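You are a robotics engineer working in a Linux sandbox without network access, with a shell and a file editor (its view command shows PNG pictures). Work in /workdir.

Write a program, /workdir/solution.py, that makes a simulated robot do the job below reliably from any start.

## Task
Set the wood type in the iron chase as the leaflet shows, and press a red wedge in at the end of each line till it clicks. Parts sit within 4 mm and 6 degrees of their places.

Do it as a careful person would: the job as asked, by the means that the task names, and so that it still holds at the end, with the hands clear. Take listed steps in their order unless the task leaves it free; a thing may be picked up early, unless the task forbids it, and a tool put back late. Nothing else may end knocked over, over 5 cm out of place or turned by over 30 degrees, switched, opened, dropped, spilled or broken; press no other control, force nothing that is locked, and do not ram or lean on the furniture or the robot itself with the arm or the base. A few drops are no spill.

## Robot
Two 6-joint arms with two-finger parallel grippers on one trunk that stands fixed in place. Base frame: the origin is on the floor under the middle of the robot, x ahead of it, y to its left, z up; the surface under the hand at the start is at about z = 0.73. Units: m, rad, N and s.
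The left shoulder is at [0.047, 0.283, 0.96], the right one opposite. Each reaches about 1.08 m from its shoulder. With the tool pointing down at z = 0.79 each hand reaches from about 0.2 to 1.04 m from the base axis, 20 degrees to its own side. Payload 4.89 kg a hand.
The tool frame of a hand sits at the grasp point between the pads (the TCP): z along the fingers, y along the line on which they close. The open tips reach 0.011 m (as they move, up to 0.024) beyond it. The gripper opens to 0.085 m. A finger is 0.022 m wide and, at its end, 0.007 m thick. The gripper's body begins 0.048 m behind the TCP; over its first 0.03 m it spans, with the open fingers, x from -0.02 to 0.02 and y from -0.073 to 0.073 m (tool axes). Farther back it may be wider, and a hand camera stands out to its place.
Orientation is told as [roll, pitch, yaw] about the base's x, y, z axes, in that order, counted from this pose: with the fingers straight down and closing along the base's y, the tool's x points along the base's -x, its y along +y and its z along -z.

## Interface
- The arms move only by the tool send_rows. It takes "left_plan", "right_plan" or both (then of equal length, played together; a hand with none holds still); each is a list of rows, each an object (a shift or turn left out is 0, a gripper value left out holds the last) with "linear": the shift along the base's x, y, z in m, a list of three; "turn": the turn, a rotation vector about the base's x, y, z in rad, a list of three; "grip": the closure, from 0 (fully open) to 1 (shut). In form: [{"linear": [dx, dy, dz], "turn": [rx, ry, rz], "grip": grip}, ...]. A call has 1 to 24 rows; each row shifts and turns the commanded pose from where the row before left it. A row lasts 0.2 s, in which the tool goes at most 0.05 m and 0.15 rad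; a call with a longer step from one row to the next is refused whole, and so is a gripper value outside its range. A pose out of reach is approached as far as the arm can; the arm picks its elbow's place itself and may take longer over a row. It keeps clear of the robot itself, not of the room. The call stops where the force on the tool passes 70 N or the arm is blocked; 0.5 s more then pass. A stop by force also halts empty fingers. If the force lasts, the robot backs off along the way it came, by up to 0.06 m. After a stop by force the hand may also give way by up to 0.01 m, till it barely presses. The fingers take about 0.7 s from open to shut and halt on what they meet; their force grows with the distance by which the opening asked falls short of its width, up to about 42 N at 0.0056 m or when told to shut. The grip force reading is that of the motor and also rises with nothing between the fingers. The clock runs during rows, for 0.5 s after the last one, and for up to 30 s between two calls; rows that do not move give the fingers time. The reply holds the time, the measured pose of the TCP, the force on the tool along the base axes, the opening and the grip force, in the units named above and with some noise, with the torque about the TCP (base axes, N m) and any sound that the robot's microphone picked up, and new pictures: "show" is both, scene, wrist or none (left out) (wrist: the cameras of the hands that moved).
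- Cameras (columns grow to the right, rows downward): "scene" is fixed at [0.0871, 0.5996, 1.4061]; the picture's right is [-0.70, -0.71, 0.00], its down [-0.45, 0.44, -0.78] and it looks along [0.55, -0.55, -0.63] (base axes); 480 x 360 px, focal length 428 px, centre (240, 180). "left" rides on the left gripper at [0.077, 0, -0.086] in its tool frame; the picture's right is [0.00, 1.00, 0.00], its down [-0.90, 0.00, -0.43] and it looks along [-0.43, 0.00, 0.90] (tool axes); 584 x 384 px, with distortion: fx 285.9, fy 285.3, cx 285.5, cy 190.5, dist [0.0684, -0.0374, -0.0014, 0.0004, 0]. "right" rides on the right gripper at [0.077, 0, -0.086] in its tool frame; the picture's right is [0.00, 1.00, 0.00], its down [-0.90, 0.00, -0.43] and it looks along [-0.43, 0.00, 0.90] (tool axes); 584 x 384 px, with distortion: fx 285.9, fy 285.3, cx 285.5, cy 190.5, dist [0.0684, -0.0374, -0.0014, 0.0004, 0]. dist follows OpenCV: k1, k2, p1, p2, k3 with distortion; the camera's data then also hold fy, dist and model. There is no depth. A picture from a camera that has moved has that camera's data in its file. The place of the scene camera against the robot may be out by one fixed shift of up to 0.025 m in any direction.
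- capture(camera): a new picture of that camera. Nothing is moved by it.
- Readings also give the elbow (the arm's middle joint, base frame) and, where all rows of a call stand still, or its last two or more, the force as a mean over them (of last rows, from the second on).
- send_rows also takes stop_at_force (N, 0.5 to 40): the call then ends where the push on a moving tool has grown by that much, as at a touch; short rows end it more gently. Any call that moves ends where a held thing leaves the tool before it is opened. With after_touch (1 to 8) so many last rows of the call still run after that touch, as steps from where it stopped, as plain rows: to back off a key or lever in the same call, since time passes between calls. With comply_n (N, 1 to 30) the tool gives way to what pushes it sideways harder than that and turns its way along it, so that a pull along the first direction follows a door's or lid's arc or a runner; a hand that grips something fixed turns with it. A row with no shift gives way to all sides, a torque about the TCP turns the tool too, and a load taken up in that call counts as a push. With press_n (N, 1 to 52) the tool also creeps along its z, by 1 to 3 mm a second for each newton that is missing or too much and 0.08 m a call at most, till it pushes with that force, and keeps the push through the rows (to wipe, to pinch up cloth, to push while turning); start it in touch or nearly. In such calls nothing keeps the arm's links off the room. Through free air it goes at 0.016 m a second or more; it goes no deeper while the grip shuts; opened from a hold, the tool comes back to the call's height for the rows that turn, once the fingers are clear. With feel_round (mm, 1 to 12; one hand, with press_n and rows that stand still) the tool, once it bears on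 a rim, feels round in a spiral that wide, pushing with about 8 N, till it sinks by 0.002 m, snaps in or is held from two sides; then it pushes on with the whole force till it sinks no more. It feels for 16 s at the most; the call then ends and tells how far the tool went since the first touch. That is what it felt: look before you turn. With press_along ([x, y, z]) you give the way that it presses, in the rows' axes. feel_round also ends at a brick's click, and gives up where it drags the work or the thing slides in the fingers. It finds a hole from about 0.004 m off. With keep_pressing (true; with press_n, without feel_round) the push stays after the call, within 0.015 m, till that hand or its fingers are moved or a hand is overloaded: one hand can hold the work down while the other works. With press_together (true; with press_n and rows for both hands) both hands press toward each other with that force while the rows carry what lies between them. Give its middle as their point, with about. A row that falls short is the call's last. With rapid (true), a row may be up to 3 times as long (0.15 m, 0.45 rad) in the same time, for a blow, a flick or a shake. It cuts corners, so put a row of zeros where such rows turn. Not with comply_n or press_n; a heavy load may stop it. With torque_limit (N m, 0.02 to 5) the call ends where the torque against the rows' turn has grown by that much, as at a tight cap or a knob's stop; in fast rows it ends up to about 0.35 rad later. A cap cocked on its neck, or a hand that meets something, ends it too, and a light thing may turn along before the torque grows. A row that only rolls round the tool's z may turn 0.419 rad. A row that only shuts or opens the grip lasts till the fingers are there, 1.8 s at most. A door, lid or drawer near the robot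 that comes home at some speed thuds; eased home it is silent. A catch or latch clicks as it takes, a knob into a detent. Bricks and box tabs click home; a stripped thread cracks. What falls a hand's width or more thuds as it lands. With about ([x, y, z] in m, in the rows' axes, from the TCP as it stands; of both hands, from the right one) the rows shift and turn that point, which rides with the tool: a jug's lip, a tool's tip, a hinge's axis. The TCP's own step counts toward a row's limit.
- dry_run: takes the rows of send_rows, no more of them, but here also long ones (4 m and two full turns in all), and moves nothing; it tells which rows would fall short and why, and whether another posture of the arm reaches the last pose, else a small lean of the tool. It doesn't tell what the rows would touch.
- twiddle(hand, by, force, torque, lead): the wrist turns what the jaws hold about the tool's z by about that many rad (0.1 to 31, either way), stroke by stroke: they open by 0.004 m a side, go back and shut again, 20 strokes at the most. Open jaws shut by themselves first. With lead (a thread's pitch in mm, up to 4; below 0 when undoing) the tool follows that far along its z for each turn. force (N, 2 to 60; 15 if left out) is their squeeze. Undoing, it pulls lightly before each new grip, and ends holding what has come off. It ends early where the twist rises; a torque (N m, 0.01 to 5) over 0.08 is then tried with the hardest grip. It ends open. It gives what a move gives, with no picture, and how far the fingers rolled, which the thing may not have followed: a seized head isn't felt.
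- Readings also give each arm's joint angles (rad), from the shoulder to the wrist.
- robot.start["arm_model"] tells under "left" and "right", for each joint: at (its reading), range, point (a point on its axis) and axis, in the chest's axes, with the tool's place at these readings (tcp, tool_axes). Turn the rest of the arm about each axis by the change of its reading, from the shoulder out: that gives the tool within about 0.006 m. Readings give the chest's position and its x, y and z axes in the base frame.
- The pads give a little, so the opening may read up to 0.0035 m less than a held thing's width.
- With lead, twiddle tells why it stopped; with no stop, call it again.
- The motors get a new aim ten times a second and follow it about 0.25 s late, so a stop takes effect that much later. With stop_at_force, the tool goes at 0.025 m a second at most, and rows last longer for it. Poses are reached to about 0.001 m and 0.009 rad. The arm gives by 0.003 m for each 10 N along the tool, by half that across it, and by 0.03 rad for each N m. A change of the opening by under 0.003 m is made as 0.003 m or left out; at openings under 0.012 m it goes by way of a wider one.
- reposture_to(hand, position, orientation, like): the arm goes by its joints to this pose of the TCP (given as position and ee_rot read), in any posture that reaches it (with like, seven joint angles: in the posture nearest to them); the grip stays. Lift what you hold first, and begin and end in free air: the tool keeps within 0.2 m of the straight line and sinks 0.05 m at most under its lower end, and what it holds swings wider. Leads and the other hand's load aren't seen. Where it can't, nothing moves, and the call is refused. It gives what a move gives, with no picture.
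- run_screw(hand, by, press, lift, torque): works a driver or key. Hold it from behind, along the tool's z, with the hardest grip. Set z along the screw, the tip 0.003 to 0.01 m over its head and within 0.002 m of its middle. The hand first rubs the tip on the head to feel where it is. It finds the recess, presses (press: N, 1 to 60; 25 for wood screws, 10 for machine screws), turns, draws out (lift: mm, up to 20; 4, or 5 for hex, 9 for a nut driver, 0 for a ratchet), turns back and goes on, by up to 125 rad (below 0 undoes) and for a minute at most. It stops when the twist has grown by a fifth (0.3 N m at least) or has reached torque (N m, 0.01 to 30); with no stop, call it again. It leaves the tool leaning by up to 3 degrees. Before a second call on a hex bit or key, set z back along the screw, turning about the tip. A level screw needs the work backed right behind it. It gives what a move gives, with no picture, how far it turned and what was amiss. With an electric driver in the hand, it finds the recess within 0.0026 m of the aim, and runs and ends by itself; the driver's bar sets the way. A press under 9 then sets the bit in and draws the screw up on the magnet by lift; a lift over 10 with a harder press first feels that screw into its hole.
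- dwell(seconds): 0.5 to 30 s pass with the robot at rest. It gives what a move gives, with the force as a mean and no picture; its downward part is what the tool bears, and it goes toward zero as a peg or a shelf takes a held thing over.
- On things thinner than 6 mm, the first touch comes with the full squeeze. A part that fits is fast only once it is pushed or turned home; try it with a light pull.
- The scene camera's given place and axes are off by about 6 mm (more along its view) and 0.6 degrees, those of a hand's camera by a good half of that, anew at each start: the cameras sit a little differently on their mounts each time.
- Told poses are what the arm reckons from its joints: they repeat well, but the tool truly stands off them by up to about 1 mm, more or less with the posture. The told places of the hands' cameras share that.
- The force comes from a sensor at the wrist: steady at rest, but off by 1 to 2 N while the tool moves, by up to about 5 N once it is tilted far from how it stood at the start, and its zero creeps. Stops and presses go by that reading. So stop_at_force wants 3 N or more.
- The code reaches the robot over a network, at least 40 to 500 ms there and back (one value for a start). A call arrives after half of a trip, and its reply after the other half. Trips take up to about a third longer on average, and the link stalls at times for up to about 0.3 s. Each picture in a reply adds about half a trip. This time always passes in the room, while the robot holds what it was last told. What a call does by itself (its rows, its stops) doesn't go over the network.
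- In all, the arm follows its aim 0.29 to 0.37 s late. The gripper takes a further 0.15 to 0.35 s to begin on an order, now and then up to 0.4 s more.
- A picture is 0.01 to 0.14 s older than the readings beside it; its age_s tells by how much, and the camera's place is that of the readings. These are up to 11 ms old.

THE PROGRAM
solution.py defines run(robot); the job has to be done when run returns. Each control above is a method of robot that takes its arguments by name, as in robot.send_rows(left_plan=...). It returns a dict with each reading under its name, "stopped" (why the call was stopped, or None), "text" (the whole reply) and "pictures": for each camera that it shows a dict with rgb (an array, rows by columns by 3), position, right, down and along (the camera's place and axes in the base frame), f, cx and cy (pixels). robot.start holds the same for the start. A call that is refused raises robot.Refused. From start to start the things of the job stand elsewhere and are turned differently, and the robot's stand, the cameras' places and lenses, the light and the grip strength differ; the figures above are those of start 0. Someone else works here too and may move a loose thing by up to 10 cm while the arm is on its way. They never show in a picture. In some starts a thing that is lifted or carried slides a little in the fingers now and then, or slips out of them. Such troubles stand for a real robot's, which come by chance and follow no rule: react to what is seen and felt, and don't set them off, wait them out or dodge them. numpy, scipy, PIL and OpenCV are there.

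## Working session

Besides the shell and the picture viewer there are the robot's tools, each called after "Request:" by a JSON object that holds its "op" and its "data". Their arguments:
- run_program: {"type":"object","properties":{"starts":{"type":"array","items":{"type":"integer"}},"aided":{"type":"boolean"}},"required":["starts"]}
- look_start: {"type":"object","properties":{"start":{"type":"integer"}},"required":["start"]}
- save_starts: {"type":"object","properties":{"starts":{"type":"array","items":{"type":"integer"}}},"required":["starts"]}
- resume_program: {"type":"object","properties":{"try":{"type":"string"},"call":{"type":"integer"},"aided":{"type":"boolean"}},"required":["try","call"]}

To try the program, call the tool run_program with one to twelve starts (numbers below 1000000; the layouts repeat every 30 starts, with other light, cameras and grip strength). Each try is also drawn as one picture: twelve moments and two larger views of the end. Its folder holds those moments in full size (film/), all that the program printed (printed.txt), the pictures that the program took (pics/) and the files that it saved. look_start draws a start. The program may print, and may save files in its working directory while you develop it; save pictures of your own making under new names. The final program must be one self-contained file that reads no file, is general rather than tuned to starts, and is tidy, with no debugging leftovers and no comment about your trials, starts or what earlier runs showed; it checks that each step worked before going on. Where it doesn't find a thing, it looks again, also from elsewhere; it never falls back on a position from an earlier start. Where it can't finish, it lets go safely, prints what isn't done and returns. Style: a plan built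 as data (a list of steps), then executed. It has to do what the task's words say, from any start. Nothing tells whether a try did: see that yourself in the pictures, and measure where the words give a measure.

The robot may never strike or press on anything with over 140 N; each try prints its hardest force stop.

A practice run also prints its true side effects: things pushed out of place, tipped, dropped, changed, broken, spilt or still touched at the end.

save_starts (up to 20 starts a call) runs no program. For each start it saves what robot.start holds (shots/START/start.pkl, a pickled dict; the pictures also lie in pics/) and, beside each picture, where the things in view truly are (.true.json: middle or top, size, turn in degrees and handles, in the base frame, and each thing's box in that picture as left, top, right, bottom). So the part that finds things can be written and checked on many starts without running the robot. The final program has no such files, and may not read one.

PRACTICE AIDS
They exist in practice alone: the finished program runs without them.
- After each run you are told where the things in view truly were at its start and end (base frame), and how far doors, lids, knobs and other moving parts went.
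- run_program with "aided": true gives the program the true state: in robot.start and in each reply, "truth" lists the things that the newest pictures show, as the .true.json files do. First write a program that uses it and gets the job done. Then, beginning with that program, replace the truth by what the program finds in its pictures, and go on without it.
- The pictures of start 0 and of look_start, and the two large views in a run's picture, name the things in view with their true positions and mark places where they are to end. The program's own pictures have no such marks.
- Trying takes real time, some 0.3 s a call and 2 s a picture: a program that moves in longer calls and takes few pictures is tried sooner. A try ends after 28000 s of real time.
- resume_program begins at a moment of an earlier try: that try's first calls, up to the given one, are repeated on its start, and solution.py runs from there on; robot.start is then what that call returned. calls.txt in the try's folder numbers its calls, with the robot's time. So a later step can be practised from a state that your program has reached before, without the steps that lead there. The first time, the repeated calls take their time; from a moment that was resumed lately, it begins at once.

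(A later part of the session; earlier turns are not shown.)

View /workdir/tmp/a.png

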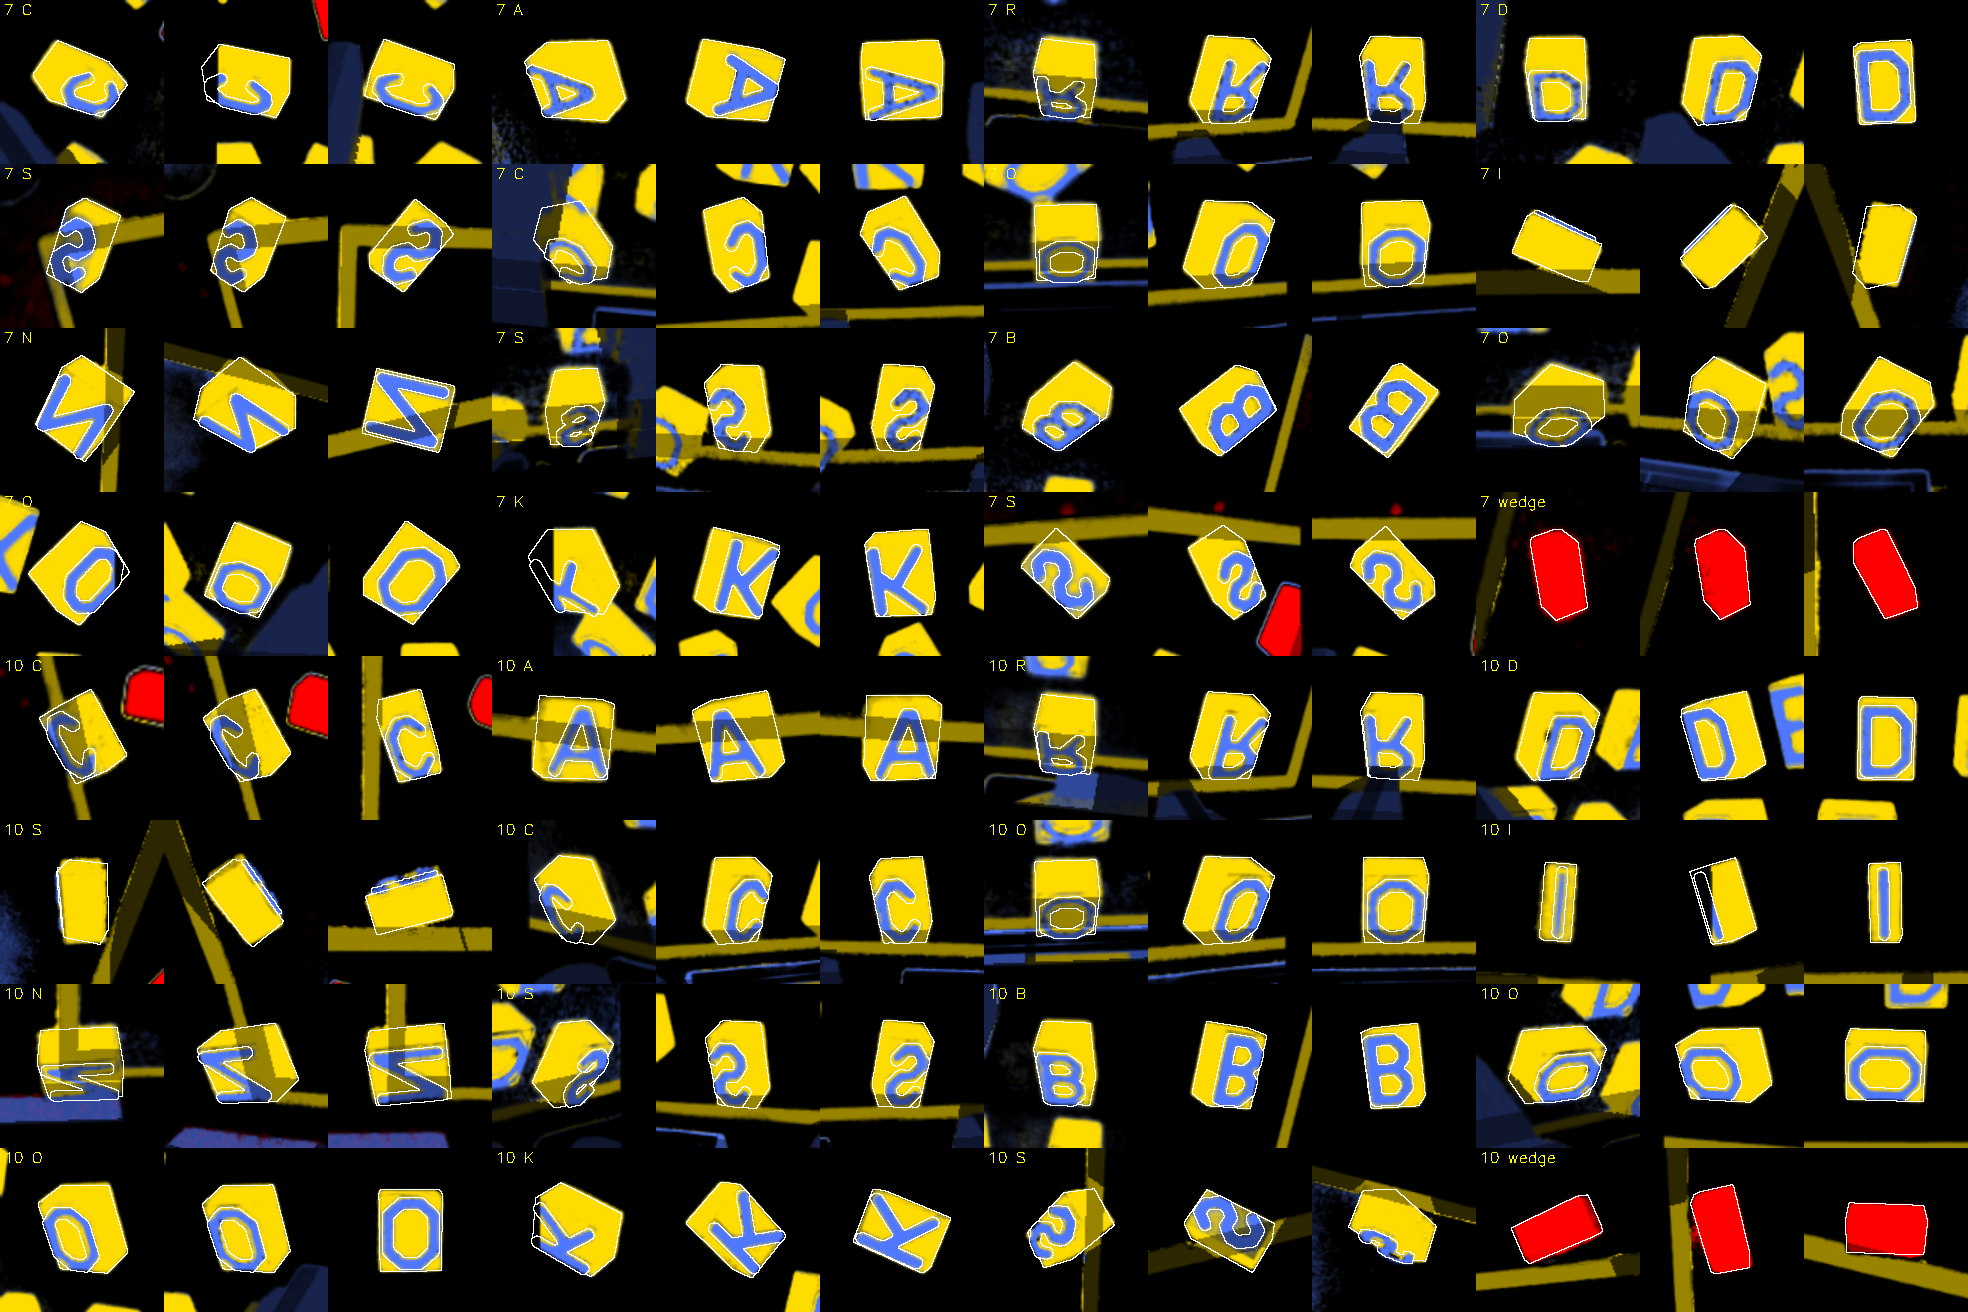

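```bash
cd /workdir; ls; ls dev dev/p runs; wc -l dev/p/*.py; cat dev/p/a_head.py
```

```text
dev
pics
runs
shots
solution.py
start0
tmp
dev:
base0.py
base1.py
cal.pkl
cam0.py
chk1.py
chk2.py
chk3.py
chk4.py
chk5.py
col.pkl
ds.py
lib.py
p
show.py
t_board.py
t_cal.py
t_cls.py
t_col.py
t_col2.py
t_fit.py
t_geo.py
t_gl.py
x_collect.py

dev/p:
a_head.py
b_edges.py
c_parts.py
d_fit.py

runs:
003_start10
004_start0
005_start0
006_start0
007_start0
008_start0
008_start7
009_start1
009_start10
009_start12
009_start13
009_start16
009_start17
009_start24
009_start28
009_start3
009_start5
009_start8
009_start9
  247 dev/p/a_head.py
  118 dev/p/b_edges.py
   75 dev/p/c_parts.py
  188 dev/p/d_fit.py
  628 total
import itertools
from dataclasses import dataclass, field

import cv2
import numpy as np
from scipy.spatial.transform import Rotation

MM = 0.001
X, Y, Z = np.eye(3)

MAT = np.array([253.7, 683.9]) * MM
FRAME = 7 * MM
BOARD_HEIGHT = 12 * MM
BOARD_TOP = 0.742
CHASE = np.array([175.8, 195.9, 15.7]) * MM
FULL_GAP = 0.0852
ARM_LENGTH, ARM_OFFSET, WRIST_LENGTH, HAND_LENGTH = 0.817, 0.134, 0.0997, 0.242
DOWN = np.diag([-1.0, 1.0, -1.0])


def turn(vector):
    return Rotation.from_rotvec(vector).as_matrix()


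def turn_of(matrix):
    return Rotation.from_matrix(matrix).as_rotvec()


def unit(v):
    return v / np.maximum(np.linalg.norm(v, axis=-1, keepdims=True), 1e-12)


def ramp(values, start, end):
    return np.clip((values - start) / (end - start), 0, 1)


def wrap(angle):
    return (angle + np.pi) % (2 * np.pi) - np.pi


@dataclass(frozen=True, eq=False)
class Pose:
    p: np.ndarray
    R: np.ndarray = field(default_factory=lambda: np.eye(3))

    def __call__(self, points):
        return np.asarray(points) @ self.R.T + self.p

    def __matmul__(self, other):
        return Pose(self(other.p), self.R @ other.R)

    def local(self, points):
        return (np.asarray(points) - self.p) @ self.R

    def inverse(self):
        return Pose(-self.p @ self.R, self.R.T)

    def moved(self, shift, spin=(0, 0, 0)):
        return Pose(self.p + shift, turn(spin) @ self.R)

    @property
    def yaw(self):
        return np.arctan2(self.R[1, 0], self.R[0, 0])


def level_pose(x, y, z, yaw):
    return Pose(np.array([x, y, z], float), turn(yaw * Z))


def corners(low, high):
    return np.array(list(itertools.product(*zip(low, high))))


def sample(image, uv, border=cv2.BORDER_CONSTANT):
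    count = uv.size // 2
    rows = np.resize(uv.astype(np.float32), (count // 256 + 1, 256, 2))
    values = cv2.remap(image, rows, None, cv2.INTER_LINEAR, borderMode=border)
    return values.reshape((-1,) + image.shape[2:])[:count].reshape(uv.shape[:-1] + image.shape[2:])


def tip_length(gap):
    return np.interp(gap, np.array([0, 20.4, 38.4, 44.4, 50.4, 65.2, 75, 85.2]) * MM,
                     np.array([23.9, 23.9, 22.8, 21.7, 20.7, 17.4, 14.5, 10.8]) * MM)


def finger_hulls(gap):
    """Corner points of convex bodies that enclose each finger's end, its shank and its links."""
    tip, side = tip_length(gap) / MM, gap / MM / 2
    outlines = [(11.5, [(side, tip), (side + 7.5, tip), (side + 7.5, tip - 6), (side, tip - 6)]),
                (11.5, [(side, tip - 5), (side + 9, tip - 5), (side + 13, tip - 12), (side + 14, tip - 42), (side, tip - 42)]),
                (14, [(side + 2, tip - 38), (side + 15, tip - 35), (side + 34, tip - 44), (side / 2 + 52, -52),
                      (side / 2 + 52, -78), (side / 2, -78)])]
    return [np.array([(x, sign * y, z) for y, z in outline for x in (-depth, depth)]) * MM
            for depth, outline in outlines for sign in (1, -1)]


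class View:
    def __init__(self, picture, mount=None, tool=None, gap=None):
        self.rgb = picture["rgb"].astype(np.float32)
        u, _, vt = np.linalg.svd(np.array([picture[k] for k in ("right", "down", "along")], float).T)
        self.told = Pose(np.array(picture["position"], float), u @ vt)
        self.focal = np.array([picture["f"], picture.get("fy", picture["f"])])
        self.centre = np.array([picture["cx"], picture["cy"]])
        self.dist = picture.get("dist", [0] * 5)
        self.tool, self.gap = tool, gap
        self.remount(np.zeros(6) if mount is None else mount)
        self.free = np.zeros(self.rgb.shape[:2], np.float32)
        self.free[2:-2, 2:-2] = 1
        if tool is not None:
            for hull in finger_hulls(gap):
                cv2.fillConvexPoly(self.free, self.outline(tool(hull)), 0)

    def remount(self, mount):
        axes = self.tool.R if self.tool else np.eye(3)
        self.camera = self.told.moved(axes @ mount[:3], axes @ mount[3:])

    def balance(self, white):
        """Takes out the colour cast and tells for each pixel how much it looks like wood, ink, red or mat."""
        red, green, blue = np.moveaxis(np.log(cv2.GaussianBlur(self.rgb, (0, 0), 0.6) / white + 3), -1, 0)
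        yellow = green - blue
        warm = red - green - 0.38 * yellow
        plain = ramp(warm, -0.24, -0.07) * ramp(warm, 0.19, 0.06)
        wood = ramp(yellow, 0.12, 0.34)
        ink = (1 - wood) * ramp(green, np.log(190), np.log(130))
        self.colours = np.dstack([plain * wood, plain * ink, ramp(red - green - yellow, 0.16, 0.6)]).astype(np.float32)
        self.mat = (ramp(warm, -0.1, -0.2) * ramp(yellow, 0.02, 0.1) * ramp(warm, -0.7, -0.55)).astype(np.float32)

    def project(self, points):
        q = self.camera.local(points)
        depth = np.maximum(q[..., 2], 0.01)
        x, y = q[..., 0] / depth, q[..., 1] / depth
        r = np.minimum(x * x + y * y, 1.8)
        k1, k2, p1, p2, k3 = self.dist
        gain = 1 + r * (k1 + r * (k2 + r * k3))
        bent = [x * gain + 2 * p1 * x * y + p2 * (r + 2 * x * x), y * gain + p1 * (r + 2 * y * y) + 2 * p2 * x * y]
        return np.stack(bent, -1) * self.focal + self.centre

    def outline(self, points):
        return cv2.convexHull(np.round(self.project(points)).astype(np.int32))


def greenness(rgb):
    r, g, b = np.moveaxis(rgb, -1, 0)
    return np.minimum(g - r, 2 * (g - b) - 0.1 * g) / (g + 12)


def find_rectangle(views, evidence, size, z, yaws, centre, leeway, pitch):
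    span = leeway + np.linalg.norm(size[:2]) / 2
    steps = np.arange(-span, span, pitch)
    grid = np.stack(np.broadcast_arrays(steps[:, None] + centre[0], steps + centre[1], z), -1)
    total, seen = 0, 0
    for view in views:
        uv = view.project(grid)
        free = sample(view.free, uv)
        total, seen = total + free * sample(evidence(cv2.GaussianBlur(view.rgb, (0, 0), 1)), uv), seen + free
    plan = (total / np.maximum(seen, 1)).astype(np.float32)
    middle = span / pitch
    inner = tuple(int(n) | 1 for n in np.asarray(size)[1::-1] / pitch)
    outer = tuple(n + 2 * int(0.012 / pitch) for n in inner)
    best = (-np.inf, None)
    for yaw in yaws:
        warp = cv2.getRotationMatrix2D((middle, middle), -np.degrees(yaw), 1)
        turned = cv2.warpAffine(plan, warp, plan.shape[::-1])
        score = 2 * cv2.boxFilter(turned, -1, inner, normalize=False) - cv2.boxFilter(turned, -1, outer, normalize=False)
        score[np.hypot(steps[:, None], steps) > leeway] = -np.inf
        i, j = np.unravel_index(score.argmax(), score.shape)
        if score[i, j] > best[0]:
            x, y, _ = turn(yaw * Z) @ (steps[i], steps[j], 0)
            best = (score[i, j], level_pose(x + centre[0], y + centre[1], z, yaw))
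    return best[1], best[0] / np.prod(inner)


def mat_evidence(rgb):
    return np.clip((greenness(rgb) - 0.03) * 20, -0.6, 1)


def hand_turn(yaw, lean=(0, 0, 0)):
    return turn(lean) @ turn(yaw * Z) @ DOWN


def yaw_and_lean(R):
    axis = np.cross(-Z, R[:, 2])
    lean = unit(axis) * np.arctan2(np.linalg.norm(axis), -R[2, 2])
    return turn_of(turn(-lean) @ R @ DOWN)[2], lean


class Arm:
    def __init__(self, robot, side):
        self.robot, self.side = robot, side
        self.mount = np.zeros(6)
        self.read(robot.start)
        self.lens = self.tool.inverse() @ View(robot.start["pictures"][side]).camera
        self.base = np.add(robot.start["arm_model"][side]["point"][0], robot.start["chest position"])
        self.offset = ARM_OFFSET * np.sign(self.base[1])

    def read(self, reply):
        self.reply = reply
        get = lambda key: np.array(reply[f"{self.side}_{key}"], float)
        self.tool = Pose(get("position"), Rotation.from_euler("xyz", get("ee_rot")).as_matrix() @ DOWN)
        self.gap, self.force, self.torque = float(get("finger_gap")), get("wrist_force"), get("wrist_torque")

    def joints(self, pose):
        hand = pose.p - HAND_LENGTH * pose.R[:, 2]
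        out = (hand - self.base)[:2]
        pan = np.arctan2(out[1], out[0]) + np.arcsin(np.clip(self.offset / np.linalg.norm(out), -1, 1))
        across = np.array([-np.sin(pan), np.cos(pan), 0])
        ahead = unit(np.cross(pose.R[:, 2], across))
        wrist = hand - WRIST_LENGTH * ahead
        stretch = np.linalg.norm(wrist - self.base + self.offset * across)
        roll = np.arctan2(pose.R[:, 1] @ ahead, -pose.R[:, 0] @ ahead)
        return stretch, roll, hand, wrist

    def reaches(self, pose):
        stretch, roll, _, _ = self.joints(pose)
        return 0.25 < stretch < ARM_LENGTH - 0.015 and abs(roll) < 2.8 and abs(yaw_and_lean(pose.R)[0]) < 2.6

    def rows(self, start, goal, step):
        (yaw0, lean0), (yaw1, lean1) = yaw_and_lean(start.R), yaw_and_lean(goal.R)
        swing = abs(yaw1 - yaw0) + np.linalg.norm(lean1 - lean0)
        n = int(max(np.linalg.norm(goal.p - start.p) / step, swing / 0.14)) + 1
        way = [hand_turn(yaw0 + t * (yaw1 - yaw0), lean0 + t * (lean1 - lean0)) for t in np.linspace(0, 1, n + 1)]
        return [{"linear": ((goal.p - start.p) / n).tolist(), "turn": turn_of(b @ a.T).tolist()}
                for a, b in zip(way, way[1:])]

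    def send(self, rows, show=False, **options):
        for i in range(0, len(rows), 24):
            if show and i + 24 >= len(rows):
                options["show"] = "wrist"
            self.read(self.robot.send_rows(**{f"{self.side}_plan": rows[i:i + 24]}, **options))
            if self.reply["stopped"]:
                return False
        return True

    def move(self, *goals, gap=None, step=0.045, rest=0, **options):
        rows = [row for a, b in zip((self.tool,) + goals, goals) for row in self.rows(a, b, step)]
        rows += [{"linear": [0, 0, 0]} for _ in range(rest)]
        if gap is not None:
            rows[0]["grip"] = float(np.clip(1 - gap / FULL_GAP, 0, 1))
        return self.send(rows, **options)

    def view(self):
        picture = self.reply["pictures"][self.side]
        return View(picture, self.mount, self.tool, self.gap)

    def viewpoint(self, point, distance, yaw, lean):
        R = hand_turn(yaw, lean)
        return Pose(point - R @ (self.lens.p + distance * self.lens.R[:, 2]), R)
```

```bash
cd /workdir; cat dev/p/b_edges.py; cat dev/p/c_parts.py
```

```text
POCKET_WIDTH, POCKET_PITCH, POCKET_DEPTH = 38.8 * MM, 54 * MM, 9.5 * MM
POCKET_LENGTHS = np.array([149.2, 139.1, 153.6]) * MM
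PAD_SIDE, PAD_INNER, PAD_OUTER, PAD_LENGTH, PAD_END = 11.1 * MM, 1.46 * MM, 6.6 * MM, 34.3 * MM, -3.2 * MM


def rectangle(x, y, z, centre=0.0):
    """The four sides of a level rectangle, anticlockwise from above."""
    ring = np.array([(1, -1, 1), (1, 1, 1), (-1, 1, 1), (-1, -1, 1), (1, -1, 1)]) * (x / 2, y / 2, z) + centre * X
    return list(zip(ring, ring[1:]))


def strew(segments, spacing):
    """Points along segments, each paired with one a little farther on."""
    pairs = []
    for a, b in segments:
        n = max(2, int(np.linalg.norm(b - a) / spacing))
        points = a + (np.arange(n)[:, None] + 1) / (n + 1) * (b - a)
        pairs.append(np.stack([points, points + MM * unit(b - a)]))
    return np.concatenate(pairs, 1)


def pad_edges(gap):
    """The long edges and the end edges of the pads' light side faces, in the tool frame."""
    tip, near, far = tip_length(gap) + PAD_END, gap / 2 + PAD_INNER, gap / 2 + PAD_OUTER
    a, b, c, d = np.array([(PAD_SIDE, y, z) for y, z in ((far, tip - 32 * MM), (far, tip), (near, tip), (near, tip - 32 * MM))])
    flip = np.array([1, -1, 1])
    return (strew([(a, b - 7 * MM * Z), (c - MM * Z, d), (flip * b - 7 * MM * Z, flip * a), (flip * d, flip * c - MM * Z)], 1.5 * MM),
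            strew([(b, c), (flip * c, flip * b)], MM))


def chase_outline(eye):
    top, foot = rectangle(*CHASE), rectangle(*CHASE[:2], 0)
    faces_eye = [np.cross(b - a, Z) @ (eye - a) > 0 for a, b in foot]
    return strew([low if seen else high for low, high, seen in zip(foot, top, faces_eye)], 4 * MM)


def chase_rims():
    return strew([side for line, length in enumerate(POCKET_LENGTHS)
                  for side in rectangle(POCKET_WIDTH, length, CHASE[2], (1 - line) * POCKET_PITCH)], 3 * MM)


def edge_response(view, channel, edges, offsets):
    """How steeply a colour channel falls from the left of each edge point to its right."""
    uv, ahead = view.project(edges)
    along = unit(ahead - uv)
    across = along[:, ::-1] * (-1, 1)
    line = uv[:, None] + offsets[:, None] * across[:, None]
    fall = sum(sample(view.rgb, line + shift * along[:, None] - 0.8 * across[:, None])
               - sample(view.rgb, line + shift * along[:, None] + 0.8 * across[:, None]) for shift in (-1.5, 0, 1.5))
    return fall @ channel / 3, uv, across


def match_edges(view, channel, edges, reach, signed, masked):
    """For each edge point: where the picture has that edge, its normal and a weight."""
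    offsets = np.arange(-reach - 1, reach + 1.1, 0.5)
    response, uv, across = edge_response(view, channel, edges, offsets)
    response = np.maximum(response, 0) if signed else np.abs(response)
    peak = offsets[(response * np.exp(-0.5 * (offsets / reach) ** 2)).argmax(1)]
    near = np.abs(offsets - peak[:, None]) <= 1
    strength = (response * near).max(1)
    share = np.maximum(response - 0.6 * strength[:, None], 0) * near + 1e-9
    found = uv + ((share @ offsets) / share.sum(1))[:, None] * across
    weight = strength ** 2 / (strength ** 2 + 25) * (np.abs(peak) <= reach)
    if masked:
        for side in (-2, 2):
            weight = weight * (sample(view.free, found + side * across) > 0.99)
    return found, across, weight


GREY, BLUE, GREEN = np.array([1, 1, 1]) / 3, np.array([0, 0, 1.0]), np.array([-1.0, 1, 0])


def fit_edges(model, x, spread, reaches):
    """Adjusts x till the edges that model(x) lists lie on those in the pictures; gives the share that do."""
    start = x = np.array(x, float)
    for reach in reaches:
        matches = [match_edges(view, channel, edges, reach, signed, masked)
                   for view, edges, channel, signed, masked, _ in model(x)]
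        trust = np.concatenate([m[2] * item[-1] for m, item in zip(matches, model(x))])

        def misses(values):
            return np.concatenate([((item[0].project(item[1][0]) - found) * across).sum(1)
                                   for item, (found, across, _) in zip(model(values), matches)])

        miss = misses(x)
        slope = np.stack([(misses(x + 1e-5 * step) - miss) / 1e-5 for step in np.eye(len(x))], 1)
        change = np.zeros(len(x))
        for _ in range(8):
            weight = trust / (1 + ((miss + slope @ change) / (0.25 * reach)) ** 2) ** 2
            change = -np.linalg.solve(slope.T * weight @ slope + np.diag(spread ** -2.0),
                                      slope.T @ (weight * miss) + (x - start) / spread ** 2)
        x = x + change
    model(x)
    return x, miss + slope @ change, np.concatenate([m[2] for m in matches])


def rough_mount(views):
    """The camera's shift that best lays the finger pads on their pictures."""
    def best(shifts, which):
        total = 0
        for view in views:
            edges = view.tool(pad_edges(view.gap)[which][:, None] - shifts[:, None]).reshape(2, -1, 3)
            response = edge_response(view, BLUE, edges, np.zeros(1))[0].reshape(len(shifts), -1)
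            total += np.tanh((np.abs(response) if which else response) / 25).sum(1)
        return shifts[total.argmax()]

    steps = np.arange(-20, 20.1, 0.5) * MM
    shift = best(np.array([(x, y, 0) for x in steps[12:-12:2] for y in steps[12:-12:2]]), 0)
    return np.r_[best(shift + steps[:, None] * Z, 1), 0, 0, 0]


def pad_colour(views):
    """The colour that grey takes on in these pictures."""
    pads = [sample(view.rgb, view.project(view.tool(
        [(PAD_SIDE, side * (view.gap / 2 + 4 * MM), tip_length(view.gap) - back * MM)
         for side in (1, -1) for back in range(8, 30)]))).mean(0) for view in views]
    return np.median([colour / colour[1] for colour in pads], 0).astype(np.float32)

LENGTH, STROKE, RELIEF = 38 * MM, 5.3 * MM, 3 * MM
WEDGE = "wedge"
# Width of each block and the middle lines of its mirrored letter, in mm, seen from above.
LETTERS = {
    "A": (33, [(-12, -14.8, -1.4, 14.6, 1.4, 14.6, 12, -14.8), (-9, -7, 9, -7)]),
    "B": (24, [(8, 0, -3.5, 0, -8, 4.7, -8, 9.7, -3.3, 14.6, 8, 14.6, 8, -14.6, -3.3, -14.6, -8, -9.7, -8, -4.7, -3.5, 0)]),
    "C": (22, [(-7.2, 8, -2.4, 14.6, 2.4, 14.6, 7.2, 8, 7.2, -8, 2.4, -14.6, -2.4, -14.6, -7.2, -8)]),
    "D": (27, [(9.6, 14.6, -3.8, 14.6, -9.6, 8.8, -9.6, -8.8, -3.8, -14.6, 9.6, -14.6, 9.6, 14.6)]),
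    "E": (19, [(-6, 14.6, 5.7, 14.6, 5.7, -14.6, -6, -14.6), (5.7, 0, -2.5, 0)]),
    "I": (14, [(0, 14.8, 0, -14.8)]),
    "K": (28, [(10.2, 14.8, 10.2, -14.8), (-10.3, 14.8, 10, -3), (2, 3.5, -10.3, -14.8)]),
    "N": (32, [(-11.8, 14.8, -11.8, -14.8, 11.8, 14.8, 11.8, -14.8)]),
    "O": (30, [(4.5, 14.6, 10.8, 8.8, 10.8, -8.8, 4.5, -14.6, -4.5, -14.6, -10.8, -8.8, -10.8, 8.8, -4.5, 14.6, 4.5, 14.6)]),
    "R": (26, [(8.8, -14.8, 8.8, 14.6, -3, 14.6, -8.7, 9.2, -8.7, 4.4, -3.3, -0.8, 8.8, -0.8), (-0.5, -1, -8.7, -14.6)]),
    "S": (21, [(-6.6, 9, -2.8, 14.6, 2.8, 14.6, 6.6, 9.3, 6.6, 5.2, 2.8, 0, -2.8, 0, -6.6, -5.2, -6.6, -9.3,
                -2.8, -14.6, 2.8, -14.6, 6.6, -9)]),
}
WOOD, INK, RED = range(3)


def miss_distance(vertices, directions, eye, rays):
    """How far rays pass outside a convex body with edges along the given directions; negative inside."""
    worst = -np.inf
    for direction in directions:
        normal = unit(rays @ np.cross(direction, np.eye(3)).astype(np.float32))
        heights = (vertices - eye).astype(np.float32) @ np.swapaxes(normal, -1, -2)
        worst = np.maximum(worst, np.maximum(heights.min(-2), -heights.max(-2)))
    return worst


class Shape:
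    """A letter block or the wedge, about its middle: x across, y along, z up."""

    def __init__(self, name):
        self.name, self.directions, self.glyph = name, np.eye(3), None
        if name == WEDGE:
            self.half = np.array([18 * MM, LENGTH, 20 * MM]) / 2
            (w, l, h), cut = self.half, np.array([2.5, 3]) * MM
            section = [(w, h), (w, cut[1] - h), (w - cut[0], -h)]
            self.vertices = np.array([(side * x, end * l, z) for x, z in section for side in (1, -1) for end in (1, -1)])
            self.directions = np.r_[self.directions, unit(np.array([(cut[0], 0, cut[1]), (-cut[0], 0, cut[1])]))]
        else:
            width, strokes = LETTERS[name]
            self.half = np.array([width * MM, LENGTH, 23 * MM]) / 2
            self.vertices = corners(-self.half, self.half - RELIEF * Z)
            self.relief = np.array([self.half * (-1, -1, 1) - RELIEF * Z, self.half])
            lines = np.full((241, 241), 255, np.uint8)
            cv2.polylines(lines, [np.round(np.reshape(s, (-1, 2)) * 5 + 120).astype(np.int32) for s in strokes], False, 0)
            self.glyph = cv2.distanceTransform(lines, cv2.DIST_L2, cv2.DIST_MASK_PRECISE) * np.float32(0.2 * MM) - STROKE / 2
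        self.symmetric = name in ("I", "N", "O", "S", WEDGE)

    def paint(self, eye, rays, blur):
        """Shares of wood, ink and red along rays (..., n, 3) from eyes (..., 1, 3), all in the shape's frame."""
        def cover(distance):
            return np.clip(0.5 - distance / np.float32(blur), 0, 1)

        eye, rays = eye.astype(np.float32), rays.astype(np.float32)
        body = cover(miss_distance(self.vertices, self.directions, eye, rays))
        if self.glyph is None:
            return np.stack([0 * body, 0 * body, body], -1)
        low, high = ((side.astype(np.float32) - eye) / np.where(rays == 0, 1e-9, rays) for side in self.relief)
        enter, leave = np.minimum(low, high).max(-1), np.maximum(low, high).min(-1)
        nearest = np.inf
        for t in (0.02, 0.25, 0.5, 0.75, 0.98):
            spot = eye[..., :2] + (enter + t * (leave - enter))[..., None] * rays[..., :2]
            nearest = np.minimum(nearest, sample(self.glyph, spot / (0.2 * MM) + 120, cv2.BORDER_REPLICATE))
        ink = cover(np.maximum(nearest, miss_distance(corners(*self.relief), self.directions, eye, rays)))
        ink = ink * (1 - body * (eye[..., 2] < self.relief[0, 2]))
        return np.stack([body * (1 - ink), ink, 0 * body], -1)


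SHAPES = {name: Shape(name) for name in [*LETTERS, WEDGE]}
```

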